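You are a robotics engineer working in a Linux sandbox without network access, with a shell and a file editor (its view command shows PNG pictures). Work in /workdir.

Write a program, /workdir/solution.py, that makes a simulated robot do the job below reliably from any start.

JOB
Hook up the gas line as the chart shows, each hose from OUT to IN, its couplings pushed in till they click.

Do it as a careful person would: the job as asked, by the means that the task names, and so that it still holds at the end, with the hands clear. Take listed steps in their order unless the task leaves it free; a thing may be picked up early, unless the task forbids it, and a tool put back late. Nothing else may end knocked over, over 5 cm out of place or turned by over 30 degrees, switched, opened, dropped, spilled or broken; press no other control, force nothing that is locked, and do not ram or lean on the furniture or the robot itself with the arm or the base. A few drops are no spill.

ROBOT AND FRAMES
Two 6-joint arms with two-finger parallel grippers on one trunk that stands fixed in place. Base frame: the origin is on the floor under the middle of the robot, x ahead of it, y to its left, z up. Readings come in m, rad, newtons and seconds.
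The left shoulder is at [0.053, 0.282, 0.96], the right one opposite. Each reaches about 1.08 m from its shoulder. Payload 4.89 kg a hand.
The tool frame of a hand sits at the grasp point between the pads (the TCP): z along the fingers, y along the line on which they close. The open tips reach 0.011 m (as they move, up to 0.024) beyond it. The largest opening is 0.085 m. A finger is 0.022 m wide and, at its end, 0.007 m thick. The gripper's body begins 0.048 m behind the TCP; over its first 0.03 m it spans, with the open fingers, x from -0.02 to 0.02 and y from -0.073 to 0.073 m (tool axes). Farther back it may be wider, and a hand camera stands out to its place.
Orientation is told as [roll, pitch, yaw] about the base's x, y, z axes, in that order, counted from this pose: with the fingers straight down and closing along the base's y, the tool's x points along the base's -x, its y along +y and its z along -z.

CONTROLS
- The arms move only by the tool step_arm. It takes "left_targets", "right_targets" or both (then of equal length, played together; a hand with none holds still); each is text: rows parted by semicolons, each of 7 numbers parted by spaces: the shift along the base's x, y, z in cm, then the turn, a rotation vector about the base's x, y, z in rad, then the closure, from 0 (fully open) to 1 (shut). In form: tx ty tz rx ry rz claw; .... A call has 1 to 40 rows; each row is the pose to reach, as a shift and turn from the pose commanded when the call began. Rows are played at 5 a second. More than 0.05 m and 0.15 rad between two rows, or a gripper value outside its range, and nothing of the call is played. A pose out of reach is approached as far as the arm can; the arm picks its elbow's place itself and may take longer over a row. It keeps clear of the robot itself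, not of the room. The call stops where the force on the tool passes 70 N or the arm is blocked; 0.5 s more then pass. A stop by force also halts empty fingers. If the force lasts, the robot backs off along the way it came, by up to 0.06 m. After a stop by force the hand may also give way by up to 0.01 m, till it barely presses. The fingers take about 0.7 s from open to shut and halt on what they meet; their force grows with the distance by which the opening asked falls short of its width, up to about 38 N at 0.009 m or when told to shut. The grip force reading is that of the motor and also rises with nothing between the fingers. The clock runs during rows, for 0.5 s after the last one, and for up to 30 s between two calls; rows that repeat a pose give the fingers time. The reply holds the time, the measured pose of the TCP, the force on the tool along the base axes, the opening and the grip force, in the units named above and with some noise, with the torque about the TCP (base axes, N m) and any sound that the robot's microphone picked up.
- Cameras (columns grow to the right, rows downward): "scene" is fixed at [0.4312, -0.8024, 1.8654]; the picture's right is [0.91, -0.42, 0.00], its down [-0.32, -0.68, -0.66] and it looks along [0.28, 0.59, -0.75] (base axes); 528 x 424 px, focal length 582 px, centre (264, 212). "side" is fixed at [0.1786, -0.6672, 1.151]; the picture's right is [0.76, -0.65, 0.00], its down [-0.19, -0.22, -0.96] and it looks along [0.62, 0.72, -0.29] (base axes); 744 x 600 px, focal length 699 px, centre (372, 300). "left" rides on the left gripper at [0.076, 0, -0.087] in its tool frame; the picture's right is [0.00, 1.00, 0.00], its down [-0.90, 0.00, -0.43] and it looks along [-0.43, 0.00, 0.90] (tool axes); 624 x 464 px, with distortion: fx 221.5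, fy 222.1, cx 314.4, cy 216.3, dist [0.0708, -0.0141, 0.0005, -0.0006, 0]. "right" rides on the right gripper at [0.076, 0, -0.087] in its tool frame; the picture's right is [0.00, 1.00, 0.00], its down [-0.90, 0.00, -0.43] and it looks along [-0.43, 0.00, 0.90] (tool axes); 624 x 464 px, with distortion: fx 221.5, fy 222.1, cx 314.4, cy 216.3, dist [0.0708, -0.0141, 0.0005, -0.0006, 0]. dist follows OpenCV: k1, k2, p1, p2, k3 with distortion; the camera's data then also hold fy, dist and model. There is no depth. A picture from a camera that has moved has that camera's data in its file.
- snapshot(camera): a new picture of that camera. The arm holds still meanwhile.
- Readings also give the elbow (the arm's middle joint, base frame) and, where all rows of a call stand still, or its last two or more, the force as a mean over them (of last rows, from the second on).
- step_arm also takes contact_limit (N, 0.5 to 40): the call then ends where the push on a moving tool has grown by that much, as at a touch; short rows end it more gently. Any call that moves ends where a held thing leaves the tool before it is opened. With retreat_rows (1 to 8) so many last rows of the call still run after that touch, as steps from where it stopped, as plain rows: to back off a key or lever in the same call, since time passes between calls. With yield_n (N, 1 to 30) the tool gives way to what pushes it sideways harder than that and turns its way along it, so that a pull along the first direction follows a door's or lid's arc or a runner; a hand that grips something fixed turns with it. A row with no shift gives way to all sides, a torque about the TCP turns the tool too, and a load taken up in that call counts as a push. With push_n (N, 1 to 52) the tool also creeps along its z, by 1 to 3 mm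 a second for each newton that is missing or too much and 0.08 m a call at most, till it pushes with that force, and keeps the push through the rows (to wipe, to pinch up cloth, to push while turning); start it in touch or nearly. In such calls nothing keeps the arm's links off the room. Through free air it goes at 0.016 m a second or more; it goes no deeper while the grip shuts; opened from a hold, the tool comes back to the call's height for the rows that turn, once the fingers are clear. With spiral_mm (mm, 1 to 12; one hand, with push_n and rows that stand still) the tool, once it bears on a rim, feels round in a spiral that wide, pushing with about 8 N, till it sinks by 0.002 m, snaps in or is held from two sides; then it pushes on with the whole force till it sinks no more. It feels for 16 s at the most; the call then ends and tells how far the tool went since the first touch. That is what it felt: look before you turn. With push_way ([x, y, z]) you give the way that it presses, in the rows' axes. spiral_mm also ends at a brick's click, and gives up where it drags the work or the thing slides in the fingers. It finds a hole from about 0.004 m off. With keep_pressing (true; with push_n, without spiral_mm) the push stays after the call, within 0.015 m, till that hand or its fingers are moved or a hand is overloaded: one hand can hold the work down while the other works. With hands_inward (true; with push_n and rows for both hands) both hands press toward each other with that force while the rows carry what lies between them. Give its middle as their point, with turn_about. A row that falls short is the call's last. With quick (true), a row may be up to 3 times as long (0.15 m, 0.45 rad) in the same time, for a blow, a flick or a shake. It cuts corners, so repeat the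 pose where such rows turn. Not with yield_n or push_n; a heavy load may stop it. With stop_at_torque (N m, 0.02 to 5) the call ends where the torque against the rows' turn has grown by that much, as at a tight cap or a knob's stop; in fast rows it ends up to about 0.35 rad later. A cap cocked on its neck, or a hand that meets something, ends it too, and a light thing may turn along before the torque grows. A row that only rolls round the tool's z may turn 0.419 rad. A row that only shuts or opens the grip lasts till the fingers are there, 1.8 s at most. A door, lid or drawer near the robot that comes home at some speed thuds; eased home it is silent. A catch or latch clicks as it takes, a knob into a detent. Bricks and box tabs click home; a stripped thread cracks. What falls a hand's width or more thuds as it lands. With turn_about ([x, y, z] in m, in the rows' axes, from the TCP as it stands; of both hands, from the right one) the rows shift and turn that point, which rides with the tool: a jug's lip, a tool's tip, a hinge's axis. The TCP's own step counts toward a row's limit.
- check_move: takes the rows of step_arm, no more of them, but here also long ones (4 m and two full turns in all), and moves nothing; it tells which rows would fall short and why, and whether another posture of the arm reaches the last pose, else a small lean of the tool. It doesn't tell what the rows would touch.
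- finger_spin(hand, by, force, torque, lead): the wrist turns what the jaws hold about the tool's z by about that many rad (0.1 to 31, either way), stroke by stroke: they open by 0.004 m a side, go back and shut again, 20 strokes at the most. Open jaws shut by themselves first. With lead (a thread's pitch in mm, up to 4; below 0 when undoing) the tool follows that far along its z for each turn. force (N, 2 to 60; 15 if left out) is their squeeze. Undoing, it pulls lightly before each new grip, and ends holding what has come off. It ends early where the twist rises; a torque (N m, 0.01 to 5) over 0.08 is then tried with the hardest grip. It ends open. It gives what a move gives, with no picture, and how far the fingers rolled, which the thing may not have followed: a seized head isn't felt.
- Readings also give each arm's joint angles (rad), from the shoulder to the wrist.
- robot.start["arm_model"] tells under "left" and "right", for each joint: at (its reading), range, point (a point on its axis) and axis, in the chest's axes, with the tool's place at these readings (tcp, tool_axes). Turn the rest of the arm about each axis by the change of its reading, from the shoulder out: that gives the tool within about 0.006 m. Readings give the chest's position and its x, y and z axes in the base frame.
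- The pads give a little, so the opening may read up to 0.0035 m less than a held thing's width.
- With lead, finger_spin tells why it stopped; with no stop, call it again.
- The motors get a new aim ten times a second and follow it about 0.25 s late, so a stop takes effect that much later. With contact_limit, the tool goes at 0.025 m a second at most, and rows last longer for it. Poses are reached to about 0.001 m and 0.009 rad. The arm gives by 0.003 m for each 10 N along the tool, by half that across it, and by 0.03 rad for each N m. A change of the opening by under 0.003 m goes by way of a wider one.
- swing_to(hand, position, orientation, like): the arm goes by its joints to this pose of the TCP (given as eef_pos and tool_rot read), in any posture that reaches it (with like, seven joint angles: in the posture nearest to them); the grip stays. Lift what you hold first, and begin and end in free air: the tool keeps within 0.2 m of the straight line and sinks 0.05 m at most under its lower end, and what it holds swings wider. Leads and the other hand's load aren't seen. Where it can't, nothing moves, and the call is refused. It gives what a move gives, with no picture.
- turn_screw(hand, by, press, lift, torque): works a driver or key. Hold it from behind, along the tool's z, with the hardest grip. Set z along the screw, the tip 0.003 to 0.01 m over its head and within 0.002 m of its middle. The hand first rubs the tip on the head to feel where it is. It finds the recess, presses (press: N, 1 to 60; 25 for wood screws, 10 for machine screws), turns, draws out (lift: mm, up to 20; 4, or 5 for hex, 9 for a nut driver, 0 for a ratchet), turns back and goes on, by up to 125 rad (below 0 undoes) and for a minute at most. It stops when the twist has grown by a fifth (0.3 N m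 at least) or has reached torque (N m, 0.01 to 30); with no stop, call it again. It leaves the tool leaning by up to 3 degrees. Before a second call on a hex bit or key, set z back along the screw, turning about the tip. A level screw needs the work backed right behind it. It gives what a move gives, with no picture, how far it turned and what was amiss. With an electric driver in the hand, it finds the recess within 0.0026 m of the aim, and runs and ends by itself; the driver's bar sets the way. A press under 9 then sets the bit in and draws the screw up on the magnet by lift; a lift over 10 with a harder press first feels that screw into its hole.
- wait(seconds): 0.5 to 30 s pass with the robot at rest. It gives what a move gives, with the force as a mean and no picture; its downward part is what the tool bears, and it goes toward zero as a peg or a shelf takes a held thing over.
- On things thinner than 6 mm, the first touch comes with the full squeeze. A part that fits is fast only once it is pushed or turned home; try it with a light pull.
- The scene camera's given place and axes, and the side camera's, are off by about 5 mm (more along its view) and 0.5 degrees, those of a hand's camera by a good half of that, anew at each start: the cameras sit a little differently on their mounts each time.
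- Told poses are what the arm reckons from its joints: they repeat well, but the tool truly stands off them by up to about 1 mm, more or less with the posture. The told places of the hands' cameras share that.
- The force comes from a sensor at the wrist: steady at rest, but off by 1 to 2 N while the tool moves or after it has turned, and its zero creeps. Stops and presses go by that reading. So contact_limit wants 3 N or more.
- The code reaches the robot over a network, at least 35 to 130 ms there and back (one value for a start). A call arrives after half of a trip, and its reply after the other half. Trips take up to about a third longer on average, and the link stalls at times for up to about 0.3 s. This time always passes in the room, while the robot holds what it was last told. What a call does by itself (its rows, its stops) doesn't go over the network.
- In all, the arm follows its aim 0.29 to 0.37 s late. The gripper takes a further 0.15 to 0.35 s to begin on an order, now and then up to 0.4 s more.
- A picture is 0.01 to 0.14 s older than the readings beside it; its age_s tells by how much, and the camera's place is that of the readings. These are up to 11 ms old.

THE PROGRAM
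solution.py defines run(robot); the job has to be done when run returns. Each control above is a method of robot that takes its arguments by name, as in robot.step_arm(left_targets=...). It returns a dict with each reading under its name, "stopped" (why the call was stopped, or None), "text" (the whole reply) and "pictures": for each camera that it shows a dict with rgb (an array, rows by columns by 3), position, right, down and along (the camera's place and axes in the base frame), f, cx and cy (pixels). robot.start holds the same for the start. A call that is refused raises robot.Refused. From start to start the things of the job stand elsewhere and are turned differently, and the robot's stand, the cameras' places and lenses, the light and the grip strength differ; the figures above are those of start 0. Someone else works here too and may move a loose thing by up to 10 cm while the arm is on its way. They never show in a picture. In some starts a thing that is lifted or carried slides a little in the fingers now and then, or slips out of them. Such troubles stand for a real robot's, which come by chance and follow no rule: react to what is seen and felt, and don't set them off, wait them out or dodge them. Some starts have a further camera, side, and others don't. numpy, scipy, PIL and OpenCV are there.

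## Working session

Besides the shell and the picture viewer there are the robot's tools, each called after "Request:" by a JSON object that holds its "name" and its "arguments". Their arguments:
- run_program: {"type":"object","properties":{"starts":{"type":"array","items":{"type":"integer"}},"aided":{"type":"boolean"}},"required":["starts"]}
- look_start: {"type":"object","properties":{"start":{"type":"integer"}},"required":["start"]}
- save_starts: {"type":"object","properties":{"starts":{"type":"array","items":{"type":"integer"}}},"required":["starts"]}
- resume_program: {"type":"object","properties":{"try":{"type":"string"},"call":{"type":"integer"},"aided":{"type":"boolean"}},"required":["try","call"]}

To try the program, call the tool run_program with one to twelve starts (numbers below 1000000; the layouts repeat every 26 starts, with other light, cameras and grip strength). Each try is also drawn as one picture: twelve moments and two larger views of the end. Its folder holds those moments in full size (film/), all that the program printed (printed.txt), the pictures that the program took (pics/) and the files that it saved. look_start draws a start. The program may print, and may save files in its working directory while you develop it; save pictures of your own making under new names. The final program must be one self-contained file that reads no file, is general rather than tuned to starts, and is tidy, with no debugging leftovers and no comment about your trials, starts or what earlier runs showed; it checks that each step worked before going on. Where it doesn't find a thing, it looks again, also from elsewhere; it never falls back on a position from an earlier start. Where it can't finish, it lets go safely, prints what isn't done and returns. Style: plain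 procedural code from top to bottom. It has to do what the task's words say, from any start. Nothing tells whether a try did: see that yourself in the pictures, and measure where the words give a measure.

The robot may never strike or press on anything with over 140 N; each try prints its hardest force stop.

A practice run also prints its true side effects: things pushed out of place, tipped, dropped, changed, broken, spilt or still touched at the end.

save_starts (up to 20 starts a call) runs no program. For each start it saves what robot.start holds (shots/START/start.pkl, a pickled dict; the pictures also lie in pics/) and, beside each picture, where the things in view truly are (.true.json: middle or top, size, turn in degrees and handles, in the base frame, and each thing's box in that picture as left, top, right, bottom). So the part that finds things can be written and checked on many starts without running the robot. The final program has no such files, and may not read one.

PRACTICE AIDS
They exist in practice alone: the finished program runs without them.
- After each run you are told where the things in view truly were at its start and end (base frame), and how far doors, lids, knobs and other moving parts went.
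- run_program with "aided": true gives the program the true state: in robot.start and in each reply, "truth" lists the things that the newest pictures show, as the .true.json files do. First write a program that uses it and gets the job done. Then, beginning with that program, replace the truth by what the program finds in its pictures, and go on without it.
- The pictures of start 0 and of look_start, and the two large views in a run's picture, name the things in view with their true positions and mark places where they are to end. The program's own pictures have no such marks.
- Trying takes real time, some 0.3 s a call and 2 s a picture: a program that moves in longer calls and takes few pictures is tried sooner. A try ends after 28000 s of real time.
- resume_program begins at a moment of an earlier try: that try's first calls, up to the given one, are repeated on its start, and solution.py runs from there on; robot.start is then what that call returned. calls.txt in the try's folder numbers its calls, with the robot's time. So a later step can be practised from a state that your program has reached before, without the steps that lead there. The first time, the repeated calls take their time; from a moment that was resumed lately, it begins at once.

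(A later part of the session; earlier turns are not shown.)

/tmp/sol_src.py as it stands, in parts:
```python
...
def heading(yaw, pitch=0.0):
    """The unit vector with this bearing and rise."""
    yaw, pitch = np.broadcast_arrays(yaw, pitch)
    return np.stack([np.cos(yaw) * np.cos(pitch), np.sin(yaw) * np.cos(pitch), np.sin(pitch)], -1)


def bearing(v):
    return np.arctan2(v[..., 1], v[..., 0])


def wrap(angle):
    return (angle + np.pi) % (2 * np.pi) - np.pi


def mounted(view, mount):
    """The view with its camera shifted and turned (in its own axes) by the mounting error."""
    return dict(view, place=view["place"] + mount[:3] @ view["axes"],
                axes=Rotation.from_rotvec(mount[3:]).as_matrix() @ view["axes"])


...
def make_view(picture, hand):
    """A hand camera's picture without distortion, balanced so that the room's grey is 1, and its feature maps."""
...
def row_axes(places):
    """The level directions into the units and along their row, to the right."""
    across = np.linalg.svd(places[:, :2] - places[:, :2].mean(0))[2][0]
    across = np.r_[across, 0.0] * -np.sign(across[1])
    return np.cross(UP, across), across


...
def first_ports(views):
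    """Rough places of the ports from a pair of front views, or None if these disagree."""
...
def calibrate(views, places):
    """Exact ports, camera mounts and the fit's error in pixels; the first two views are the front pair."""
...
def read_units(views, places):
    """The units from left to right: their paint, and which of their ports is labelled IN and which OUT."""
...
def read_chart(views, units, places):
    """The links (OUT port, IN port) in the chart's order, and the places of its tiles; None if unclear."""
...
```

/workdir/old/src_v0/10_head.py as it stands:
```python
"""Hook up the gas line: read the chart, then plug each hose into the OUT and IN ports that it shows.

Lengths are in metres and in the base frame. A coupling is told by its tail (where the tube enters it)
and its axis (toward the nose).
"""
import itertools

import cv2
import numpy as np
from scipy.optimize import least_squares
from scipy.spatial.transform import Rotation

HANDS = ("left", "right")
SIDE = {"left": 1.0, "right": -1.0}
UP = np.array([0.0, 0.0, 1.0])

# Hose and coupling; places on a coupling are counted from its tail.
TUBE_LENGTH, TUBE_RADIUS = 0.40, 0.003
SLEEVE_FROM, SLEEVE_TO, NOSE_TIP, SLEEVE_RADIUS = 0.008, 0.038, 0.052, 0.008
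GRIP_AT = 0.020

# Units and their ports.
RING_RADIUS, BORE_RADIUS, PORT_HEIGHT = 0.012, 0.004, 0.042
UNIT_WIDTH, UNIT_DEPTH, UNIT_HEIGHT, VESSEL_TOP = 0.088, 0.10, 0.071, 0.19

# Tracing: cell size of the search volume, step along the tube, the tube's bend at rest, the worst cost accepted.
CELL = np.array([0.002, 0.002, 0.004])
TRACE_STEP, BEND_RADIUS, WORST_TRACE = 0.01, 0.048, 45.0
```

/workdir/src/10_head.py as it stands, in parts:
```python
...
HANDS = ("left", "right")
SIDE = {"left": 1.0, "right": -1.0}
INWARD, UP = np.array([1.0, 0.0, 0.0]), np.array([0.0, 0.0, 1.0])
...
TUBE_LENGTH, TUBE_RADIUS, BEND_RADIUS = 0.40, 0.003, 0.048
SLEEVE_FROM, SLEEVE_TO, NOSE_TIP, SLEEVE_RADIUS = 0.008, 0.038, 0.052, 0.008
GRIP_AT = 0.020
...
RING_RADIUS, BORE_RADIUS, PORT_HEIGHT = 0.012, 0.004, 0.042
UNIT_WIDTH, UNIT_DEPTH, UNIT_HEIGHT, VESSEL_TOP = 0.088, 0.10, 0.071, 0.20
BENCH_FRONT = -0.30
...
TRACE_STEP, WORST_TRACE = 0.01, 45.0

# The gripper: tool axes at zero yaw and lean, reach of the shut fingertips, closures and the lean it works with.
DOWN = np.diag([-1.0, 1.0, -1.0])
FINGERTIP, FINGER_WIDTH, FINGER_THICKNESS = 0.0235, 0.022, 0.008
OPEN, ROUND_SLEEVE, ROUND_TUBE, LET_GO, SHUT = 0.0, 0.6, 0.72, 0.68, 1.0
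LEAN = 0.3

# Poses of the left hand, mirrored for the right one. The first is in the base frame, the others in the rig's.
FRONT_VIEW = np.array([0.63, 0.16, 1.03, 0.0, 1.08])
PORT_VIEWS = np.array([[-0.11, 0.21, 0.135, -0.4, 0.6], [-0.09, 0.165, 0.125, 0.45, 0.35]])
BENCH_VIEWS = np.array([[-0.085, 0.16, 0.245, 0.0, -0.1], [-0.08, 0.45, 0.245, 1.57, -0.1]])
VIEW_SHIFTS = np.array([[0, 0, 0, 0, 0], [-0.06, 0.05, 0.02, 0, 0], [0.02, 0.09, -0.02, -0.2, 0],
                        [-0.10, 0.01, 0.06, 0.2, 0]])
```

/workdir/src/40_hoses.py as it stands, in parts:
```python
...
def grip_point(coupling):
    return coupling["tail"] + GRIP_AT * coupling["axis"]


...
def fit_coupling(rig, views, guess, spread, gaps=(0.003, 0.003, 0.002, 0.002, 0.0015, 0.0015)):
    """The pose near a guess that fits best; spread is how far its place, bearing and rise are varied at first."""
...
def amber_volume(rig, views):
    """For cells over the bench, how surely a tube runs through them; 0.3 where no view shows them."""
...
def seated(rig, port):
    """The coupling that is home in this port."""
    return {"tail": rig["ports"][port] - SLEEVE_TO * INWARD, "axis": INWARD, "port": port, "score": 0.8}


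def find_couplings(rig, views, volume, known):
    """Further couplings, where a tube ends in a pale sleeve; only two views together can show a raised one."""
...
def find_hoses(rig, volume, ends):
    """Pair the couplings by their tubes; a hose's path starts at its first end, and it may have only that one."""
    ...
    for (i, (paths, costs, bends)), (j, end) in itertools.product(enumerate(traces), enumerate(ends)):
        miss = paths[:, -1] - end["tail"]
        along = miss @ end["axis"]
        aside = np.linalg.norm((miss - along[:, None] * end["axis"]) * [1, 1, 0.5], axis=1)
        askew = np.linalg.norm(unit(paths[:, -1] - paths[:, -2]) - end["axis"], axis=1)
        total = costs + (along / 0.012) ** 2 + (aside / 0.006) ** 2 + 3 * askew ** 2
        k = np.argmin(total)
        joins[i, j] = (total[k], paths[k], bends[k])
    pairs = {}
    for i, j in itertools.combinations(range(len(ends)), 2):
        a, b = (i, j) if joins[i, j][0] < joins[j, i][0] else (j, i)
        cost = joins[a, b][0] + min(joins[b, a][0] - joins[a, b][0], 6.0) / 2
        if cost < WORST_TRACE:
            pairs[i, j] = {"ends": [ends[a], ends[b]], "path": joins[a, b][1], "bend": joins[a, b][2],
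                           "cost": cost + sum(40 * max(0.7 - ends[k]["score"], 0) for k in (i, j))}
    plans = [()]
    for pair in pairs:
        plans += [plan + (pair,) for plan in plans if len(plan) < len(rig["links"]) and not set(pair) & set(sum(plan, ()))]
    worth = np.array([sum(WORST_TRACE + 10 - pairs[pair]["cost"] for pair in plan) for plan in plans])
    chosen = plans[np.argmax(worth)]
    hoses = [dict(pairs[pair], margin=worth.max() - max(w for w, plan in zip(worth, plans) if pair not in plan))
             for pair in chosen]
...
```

```bash
cd /workdir; python3 - <<'E'
s=open('src/10_head.py').read()
s=s.replace("OPEN, ROUND_SLEEVE, ROUND_TUBE, LET_GO, SHUT = 0.0, 0.6, 0.72, 0.68, 1.0\nLEAN = 0.3\n",
'''OPENING, SLEEVE_GAP, TUBE_GAP = 0.085, 0.028, 0.019
LEAN = 0.3

# Boxes round the nearly shut hand, in tool axes: middle x, half x, half y, z from, z to.
HAND_BOXES = [(0, 0.011, 0.026, -0.015, 0.023), (0, 0.018, 0.034, -0.025, -0.015), (0, 0.02, 0.056, -0.05, -0.025),
              (0, 0.02, 0.07, -0.10, -0.05), (0, 0.04, 0.044, -0.18, -0.07), (0.085, 0.025, 0.025, -0.125, -0.075),
              (0, 0.06, 0.06, -0.30, -0.18)]
HAND_POINTS = np.array([point for x, dx, dy, z0, z1 in HAND_BOXES for point in itertools.product(
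    np.linspace(x - dx, x + dx, 3), np.linspace(-dy, dy, 9), np.linspace(z0, z1, 3))])

# Heights of the hand over the bench: for the close look, carrying a hose, and travelling empty.
HOVER, CARRY, TRAVEL = 0.10, 0.10, 0.19
MOST_ROUNDS = 36
''').replace("reach of the shut fingertips, closures and the lean it works with","its fingers, the openings and the lean it works with")
open('src/10_head.py','w').write(s)
s=open('src/40_hoses.py').read()
s=s.replace('''        if cost < WORST_TRACE:
''','''        ports = {ends[i]["port"], ends[j]["port"]}
        allowed = any(ports == set(link) for link in rig["links"]) or (None in ports and not ports & finished)
        if allowed and cost < WORST_TRACE:
''').replace('''    pairs = {}
''','''    finished = {port for link in rig["links"] if set(link) <= rig["latched"] for port in link}
    pairs = {}
''')
open('src/40_hoses.py','w').write(s)
E
cat > src/50_arms.py <<'E'

# ---------------------------------------------------------------- moving and looking

def tool_axes(yaw, lean):
    """The axes (as columns) of a tool that points down, its fingertips leaning toward the bearing yaw."""
    return Rotation.from_euler("yz", [-lean, yaw]).as_matrix() @ DOWN


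def measured(rig, hand):
    """The tool's pose as last read, and its axes."""
    reading = rig["reading"]
    axes = rig["axes"] @ Rotation.from_euler("xyz", reading[hand + "_tool_rot"]).as_matrix() @ DOWN
    angles = reading[hand + "_joint angles"]
    rough_yaw = angles[-1] - angles[0]
    yaw = rough_yaw + wrap(bearing(axes[:, 1]) - np.pi / 2 - rough_yaw)
    lean = np.arctan2(axes[:, 2] @ heading(yaw), -axes[2, 2])
    return np.r_[rig["axes"] @ (reading[hand + "_eef_pos"] - rig["origin"]), yaw, lean], axes


def changed(pose, **values):
    return np.array([values.get(name, old) for name, old in zip(("x", "y", "z", "yaw", "lean"), pose)])


def between(poses, step, turn):
    """The way through these poses in steps no longer than given, without the first pose."""
    way = []
    for a, b in zip(poses, poses[1:]):
        count = int(max(np.linalg.norm(b[:3] - a[:3]) / step, np.linalg.norm(b[3:] - a[3:]) / turn)) + 1
        way += list(np.linspace(a, b, count + 1)[1:])
    return way


def rows(rig, hand, poses, gap):
    """The text that takes the hand through these poses, with its fingers this far apart."""
    start, axes = measured(rig, hand)
    closure = np.interp(gap, [0.0, 0.025, 0.0345, 0.059, OPENING], [1.0, 0.7, 0.6, 0.3, 0.0])
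    table = [np.r_[100 * (pose[:3] - start[:3]) @ rig["axes"],
                   Rotation.from_matrix(tool_axes(*pose[3:]) @ axes.T).as_rotvec() @ rig["axes"], closure]
             for pose in poses]
    return "; ".join(" ".join(f"{value:.5f}" for value in row) for row in table)


def play(rig, ways, gap, **options):
    """One call of step_arm; says whether it ran to its end, and keeps what was heard."""
    targets = {hand + "_targets": rows(rig, hand, poses, gap) for hand, poses in ways.items()}
    rig["reading"] = rig["robot"].step_arm(**targets, **options)
    rig["heard"] += [line for line in rig["reading"]["text"].splitlines() if line.startswith("heard")]
    return not rig["reading"]["stopped"]


def move(rig, paths, gap, step=0.045, **options):
    """Take each hand along its path; says whether all arrived."""
    ways = {hand: between([measured(rig, hand)[0], *path], step, 0.14) for hand, path in paths.items()}
    count = max(map(len, ways.values()))
    ways = {hand: way + way[-1:] * (count + 1 - len(way)) for hand, way in ways.items()}
    while count >= 0:
        turned = np.max([np.abs(np.array(way)[:, 3] - measured(rig, hand)[0][3]) for hand, way in ways.items()], 0)
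        length = min(40, np.argmax(np.r_[turned, np.inf] > 2.9))
        if not play(rig, {hand: way[:length] for hand, way in ways.items()}, gap, **options):
            return False
        ways, count = {hand: way[length:] for hand, way in ways.items()}, count - length
    return all(np.all(np.abs(measured(rig, hand)[0] - path[-1]) < [0.004] * 3 + [0.04] * 2)
               for hand, path in paths.items())


def set_fingers(rig, hand, gap):
    """Open or shut the fingers where they are; gives the opening that results."""
    play(rig, {hand: [measured(rig, hand)[0]] * 5}, gap)
    return rig["reading"][hand + "_width"]


def in_reach(rig, hand, path):
    way = between([measured(rig, hand)[0], *path], 0.3, 1.0)
    return "fall short" not in rig["robot"].check_move(**{hand + "_targets": rows(rig, hand, way, OPENING)})["text"]


def in_rig_frame(rig, view):
    view = mounted(view, rig["mounts"][view["hand"]])
    return dict(view, place=rig["axes"] @ (view["place"] - rig["origin"]), axes=view["axes"] @ rig["axes"].T)


def look(rig, hand):
    return in_rig_frame(rig, make_view(rig["robot"].snapshot(camera=hand)["pictures"][hand], hand))


def look_from(rig, poses, offset=(0.0, 0.0, 0.0)):
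    """Both hands' views from these poses of the left hand and their mirror images."""
    views = []
    for pose in poses:
        paths = {hand: [pose * [1, SIDE[hand], 1, SIDE[hand], 1] + np.r_[offset, 0, 0]] for hand in HANDS}
        move(rig, paths, OPENING) or move(rig, paths, OPENING)
        views += [look(rig, hand) for hand in HANDS]
    return views


def study_rig(rig):
    """Find the ports, set the rig's frame and the cameras' mounts by them, and read the chart."""
    for shift in VIEW_SHIFTS:
        views = look_from(rig, [FRONT_VIEW + shift * [1, 1, 1, 1, -1]])
        places = first_ports(views)
        if places is None:
            continue
        views += look_from(rig, [*PORT_VIEWS + shift / 3, BENCH_VIEWS[0]], places.mean(0) - PORT_HEIGHT * UP)
        mounts, places, error = calibrate(views, places)
        views = [mounted(view, mounts[view["hand"]]) for view in views]
        units = read_units(views, places) if error < 0.5 else None
        chart = units and read_chart(views[:2], units, places)
        if not chart:
            continue
        inward, across = row_axes(places)
        origin, axes = places.mean(0) - PORT_HEIGHT * UP, np.array([inward, -across, UP])
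        ports, tiles = (places - origin) @ axes.T, (chart[1] - origin) @ axes.T
        middles = [np.mean([ports[u[label], 1] for label in ("IN", "OUT") if label in u]) for u in units]
        right, left = min(middles) - UNIT_WIDTH / 2, max(middles) + UNIT_WIDTH / 2
        solids = [((0, right, 0), (UNIT_DEPTH, left, UNIT_HEIGHT)),
                  ((0.018, right + 0.012, 0), (UNIT_DEPTH, left - 0.012, VESSEL_TOP)),
                  (tiles.min(0) * [1, 1, 0] - [0.04, 0.07, 0], tiles.max(0) + [0.06, 0.07, 0.12])]
        rig.update(origin=origin, axes=axes, mounts=mounts, ports=ports, links=chart[0], row=(right, left), solids=solids)
        return True
    return False


def read_bench(rig, views):
    """The hoses that these views show, from the couplings seated in ports and the loose ones."""
    known = [seated(rig, port) for port in sorted(rig["latched"])]
    volume = amber_volume(rig, views)
    return find_hoses(rig, volume, known + find_couplings(rig, views, volume, known))


def is_sure(hose):
    return len(hose["ends"]) == 2 and hose["margin"] > SURE_MARGIN


def survey(rig, first_shift):
    """Look over the bench, and again from elsewhere till every hose is made out; gives the best look."""
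    best = None
    for shift in np.roll(VIEW_SHIFTS, -first_shift, 0)[:3]:
        views = look_from(rig, BENCH_VIEWS + shift)
        for port in sorted(rig["latched"]):
            if fit_coupling(rig, views, seated(rig, port), [0.001, 0.001, 0, 0.02, 0], (0.003,))["score"] < 0.15:
                rig["latched"].remove(port)
        hoses = read_bench(rig, views)
        if best is None or sum(map(is_sure, hoses)) >= sum(map(is_sure, best[0])):
            best = hoses, views
        if sum(map(is_sure, hoses)) == len(rig["links"]):
            break
    return best

E
cat > src/60_plan.py <<'E'

# ---------------------------------------------------------------- planning

def grasp_pose(point, yaw, radius):
    """The pose that holds a sleeve or tube lying at this point, with the fingertips just over the bench."""
    lean = LEAN if radius == SLEEVE_RADIUS else 0.0
    depth = FINGERTIP + (FINGER_WIDTH / 2 * np.sin(lean) + 0.001 - radius) / np.cos(lean)
    return np.r_[point - depth * tool_axes(yaw, lean)[:, 2], yaw, lean]


def clearance(rig, pose):
    """How far the hand at this pose keeps from the units, the chart and the seated couplings."""
    boxes = rig["solids"] + [((-SLEEVE_TO, y - SLEEVE_RADIUS, 0), (0, y + SLEEVE_RADIUS, z + SLEEVE_RADIUS))
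                             for _, y, z in rig["ports"][sorted(rig["latched"])]]
    low, high = np.array(boxes, float).transpose(1, 0, 2)
    points = (pose[:3] + HAND_POINTS @ tool_axes(*pose[3:]).T)[:, None]
    return np.linalg.norm(np.maximum(np.maximum(low - points, points - high), 0), axis=2).min()


def beads(hose):
    """Points along a hose, couplings included, as rows of x, y, z, radius and length from its first tail."""
    path = hose["path"]
    lengths = np.arange(2 * len(path) - 1) * TRACE_STEP / 2
    tube = np.transpose([np.interp(lengths, lengths[::2], values) for values in path.T])
    parts = [np.c_[tube, np.full(len(tube), TUBE_RADIUS), lengths]]
    along = np.linspace(SLEEVE_FROM + 0.004, NOSE_TIP - 0.008, 6)
    for end, lengths in zip(hose["ends"], (-along, TUBE_LENGTH + along)):
        parts.append(np.c_[end["tail"] + np.outer(along, end["axis"]), np.full(6, SLEEVE_RADIUS), lengths])
    return np.vstack(parts)


def surroundings(hoses, hose, length, own_from=0.06):
    """The beads of the other hoses, and of this one beyond some length from a place on it."""
    own = beads(hose)
    return np.vstack([own[np.abs(own[:, 4] - length) > own_from]] + [beads(h) for h in hoses if h is not hose])


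def room(point, yaw, radius, others):
    """How far other beads keep from the fingers that take hold here, and from the coupling if it is one."""
    along, across = (others[:, :2] - point[:2]) @ heading(yaw)[:2], (others[:, :2] - point[:2]) @ heading(yaw + np.pi / 2)[:2]
    sleeve = radius == SLEEVE_RADIUS
    boxes = [(along + sleeve * np.tan(LEAN) * others[:, 2], FINGER_WIDTH / 2,
              (SLEEVE_GAP if sleeve else TUBE_GAP) / 2 + FINGER_THICKNESS)]
    if sleeve:
        boxes.append((along + GRIP_AT - NOSE_TIP / 2, NOSE_TIP / 2, radius))
    gaps = [np.maximum(np.abs(ahead) - length, np.abs(across) - width) for ahead, length, width in boxes]
    return np.min(gaps - others[:, 3], initial=1.0)


def length_at(hose, end):
    return -GRIP_AT if end is hose["ends"][0] else TUBE_LENGTH + GRIP_AT


def loop_from(rig, port, y):
    """The beads of a hose that runs from this port to a place in front of the units, as it would roughly lie."""
    start = seated(rig, port)["tail"]
    share = np.linspace(0, 1, 80)
    depth = 0.58 * np.sqrt(max(TUBE_LENGTH ** 2 - (y - start[1]) ** 2, 0.01))
    return np.c_[start[0] - 3 * depth * share * (1 - share), start[1] + (y - start[1]) * share ** 2 * (3 - 2 * share),
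                 np.zeros(80), np.full(80, TUBE_RADIUS)]


def list_steps(rig, hoses):
    """The pluggings that could come next, as (hose, end, port, the link's other port).

    Loose hoses go to the open links in their order from left to right, each the way round that it is bent.
    """
    side = rig["ports"][:, 1]
    steps = []
    for hose, link in itertools.product(hoses, rig["links"]):
        for end, other in itertools.permutations(hose["ends"], 2):
            if end["port"] is None and other["port"] in link:
                steps.append((hose, end, sum(link) - other["port"], other["port"]))
    loose = sorted((h for h in hoses if all(end["port"] is None for end in h["ends"])), key=lambda h: h["path"][:, 1].mean())
    unused = sorted((link for link in rig["links"] if not set(link) & rig["latched"]), key=lambda link: side[list(link)].mean())
    size = min(len(loose), len(unused))
    matches = [list(zip(some, links)) for some in itertools.combinations(loose, size)
               for links in itertools.combinations(unused, size)]
    for hose, link in min(matches, key=lambda m: sum(abs(h["path"][:, 1].mean() - side[list(link)].mean()) for h, link in m)):
        turning = np.sum(wrap(np.diff(bearing(np.diff(hose["path"], axis=0)))))
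        ports = sorted(link, key=lambda port: -side[port] * np.sign(turning))
        steps += [(hose, end, port, sum(link) - port) for end, port in zip(hose["ends"], ports)]
    return steps


def trouble(rig, hoses, hose, end, port, partner):
    """How much a plugging would hinder the later ones, by burying hoses or leaving its other end badly placed."""
    y, toward = rig["ports"][port, 1], np.sign(rig["ports"][partner, 1] - rig["ports"][port, 1])
    others = [h for h in hoses if h is not hose]
    if partner in rig["latched"]:
        far_y, cost = rig["ports"][partner, 1], -0.5
    else:
        trailing = hose["path"][-1 if end is hose["ends"][0] else 0]
        far_y = y + toward * np.clip(toward * (trailing[1] - y), *TRAILING)
        legs = np.abs(rig["ports"][sorted(rig["latched"]), 1] - far_y)
        cost = 3 * np.clip(1.6 - np.min(legs, initial=1.0) / 0.035, 0, 1)
    loop = loop_from(rig, port, far_y)
    for other in others:
        loose_ends = [e for e in other["ends"] if e["port"] is None]
        points = beads(other)
        inside = (np.abs(points[:, 1] - (y + far_y) / 2) < abs(y - far_y) / 2 + 0.015) & (points[:, 0] > loop[:, 0].min() - 0.015)
        cost += 3 * inside.mean() * (len(loose_ends) == 2)
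        cost += sum(2 * np.clip(1.3 - room(grip_point(e), bearing(e["axis"]), SLEEVE_RADIUS, loop) / 0.015, 0, 1)
                    for e in loose_ends)
    return cost + 0.7 * rig["setbacks"].count(port)


def way_to_grasp(grasp):
    return [changed(grasp, z=TRAVEL), changed(grasp, z=HOVER + max(grasp[2] - 0.03, 0)), grasp]


def way_between(start, goal, height, lane):
    """Up, out to a lane in front of the units, along it and down on the goal."""
    out = min(start[0], lane, -0.13 if abs(start[3]) > 1.6 else lane)
    return [changed(start, z=height), changed(start, x=out, z=height), changed(goal, x=min(goal[0], lane), z=height),
            changed(goal, z=height), goal]


def port_pose(rig, port, grasp, point, axis, standoff):
    """The pose that holds the coupling level, its nose this far from the port; point and axis as it was grasped."""
    lean = grasp[4] - np.arcsin(axis[2])
    held = (point - grasp[:3]) @ tool_axes(*grasp[3:])
    place = rig["ports"][port] - (NOSE_TIP - GRIP_AT + standoff) * INWARD + SAG * UP
    return np.r_[place - tool_axes(0.0, lean) @ held, 0.0, lean]


def hands_for(y):
    return sorted(HANDS, key=lambda hand: -SIDE[hand] * y)


def plan_plugging(rig, hoses, hose, end, port):
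    """The hand and its yaw that can take this coupling cleanly and bring it to the port, or None."""
    point, yaw = grip_point(end), bearing(end["axis"])
    if room(point, yaw, SLEEVE_RADIUS, surroundings(hoses, hose, length_at(hose, end))) < 0:
        return None
    if clearance(rig, grasp_pose(point, yaw, SLEEVE_RADIUS)) < 0.005:
        return None
    yaws = [yaw] + [yaw - np.sign(yaw) * 2 * np.pi] * int(abs(yaw) > 2.4)
    for hand, yaw in itertools.product(hands_for(point[1] + rig["ports"][port, 1]), yaws):
        grasp = grasp_pose(point, yaw, SLEEVE_RADIUS)
        home = port_pose(rig, port, grasp, point, end["axis"], -0.03)
        if in_reach(rig, hand, way_to_grasp(grasp) + way_between(grasp, home, CARRY, -0.06)):
            return hand, yaw
    return None


def list_handles(rig, hoses, hose, end):
    """Clean places to take a hose by, nearest to this end first, as (point, yaw, radius, length, coupling)."""
    handles = [(grip_point(e), bearing(e["axis"]), SLEEVE_RADIUS, length_at(hose, e), e)
               for e in hose["ends"] if e["port"] is None]
    fixed = [length_at(hose, e) for e in hose["ends"] if e["port"] is not None]
    path = hose["path"]
    for k in range(3, len(path) - 3):
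        if path[k, 2] < 0.012 and all(abs(k * TRACE_STEP - length) > 0.15 for length in fixed):
            handles.append((changed(path[k], z=TUBE_RADIUS), bearing(path[k + 1] - path[k - 1]), TUBE_RADIUS, k * TRACE_STEP, None))
    handles = [(point, wrap(2 * yaw) / 2, radius, length, coupling) for point, yaw, radius, length, coupling in handles]
    return sorted((h for h in handles if room(*h[:3], surroundings(hoses, hose, h[3], 0.04 + 3 * h[2])) > 0.002
                   and clearance(rig, grasp_pose(*h[:3])) > 0.008 and h[0][0] > BENCH_FRONT),
                  key=lambda h: abs(h[3] - length))


def plan_shift(rig, hoses, hose, end, port):
    return None
E
```

```text
(no output)
```

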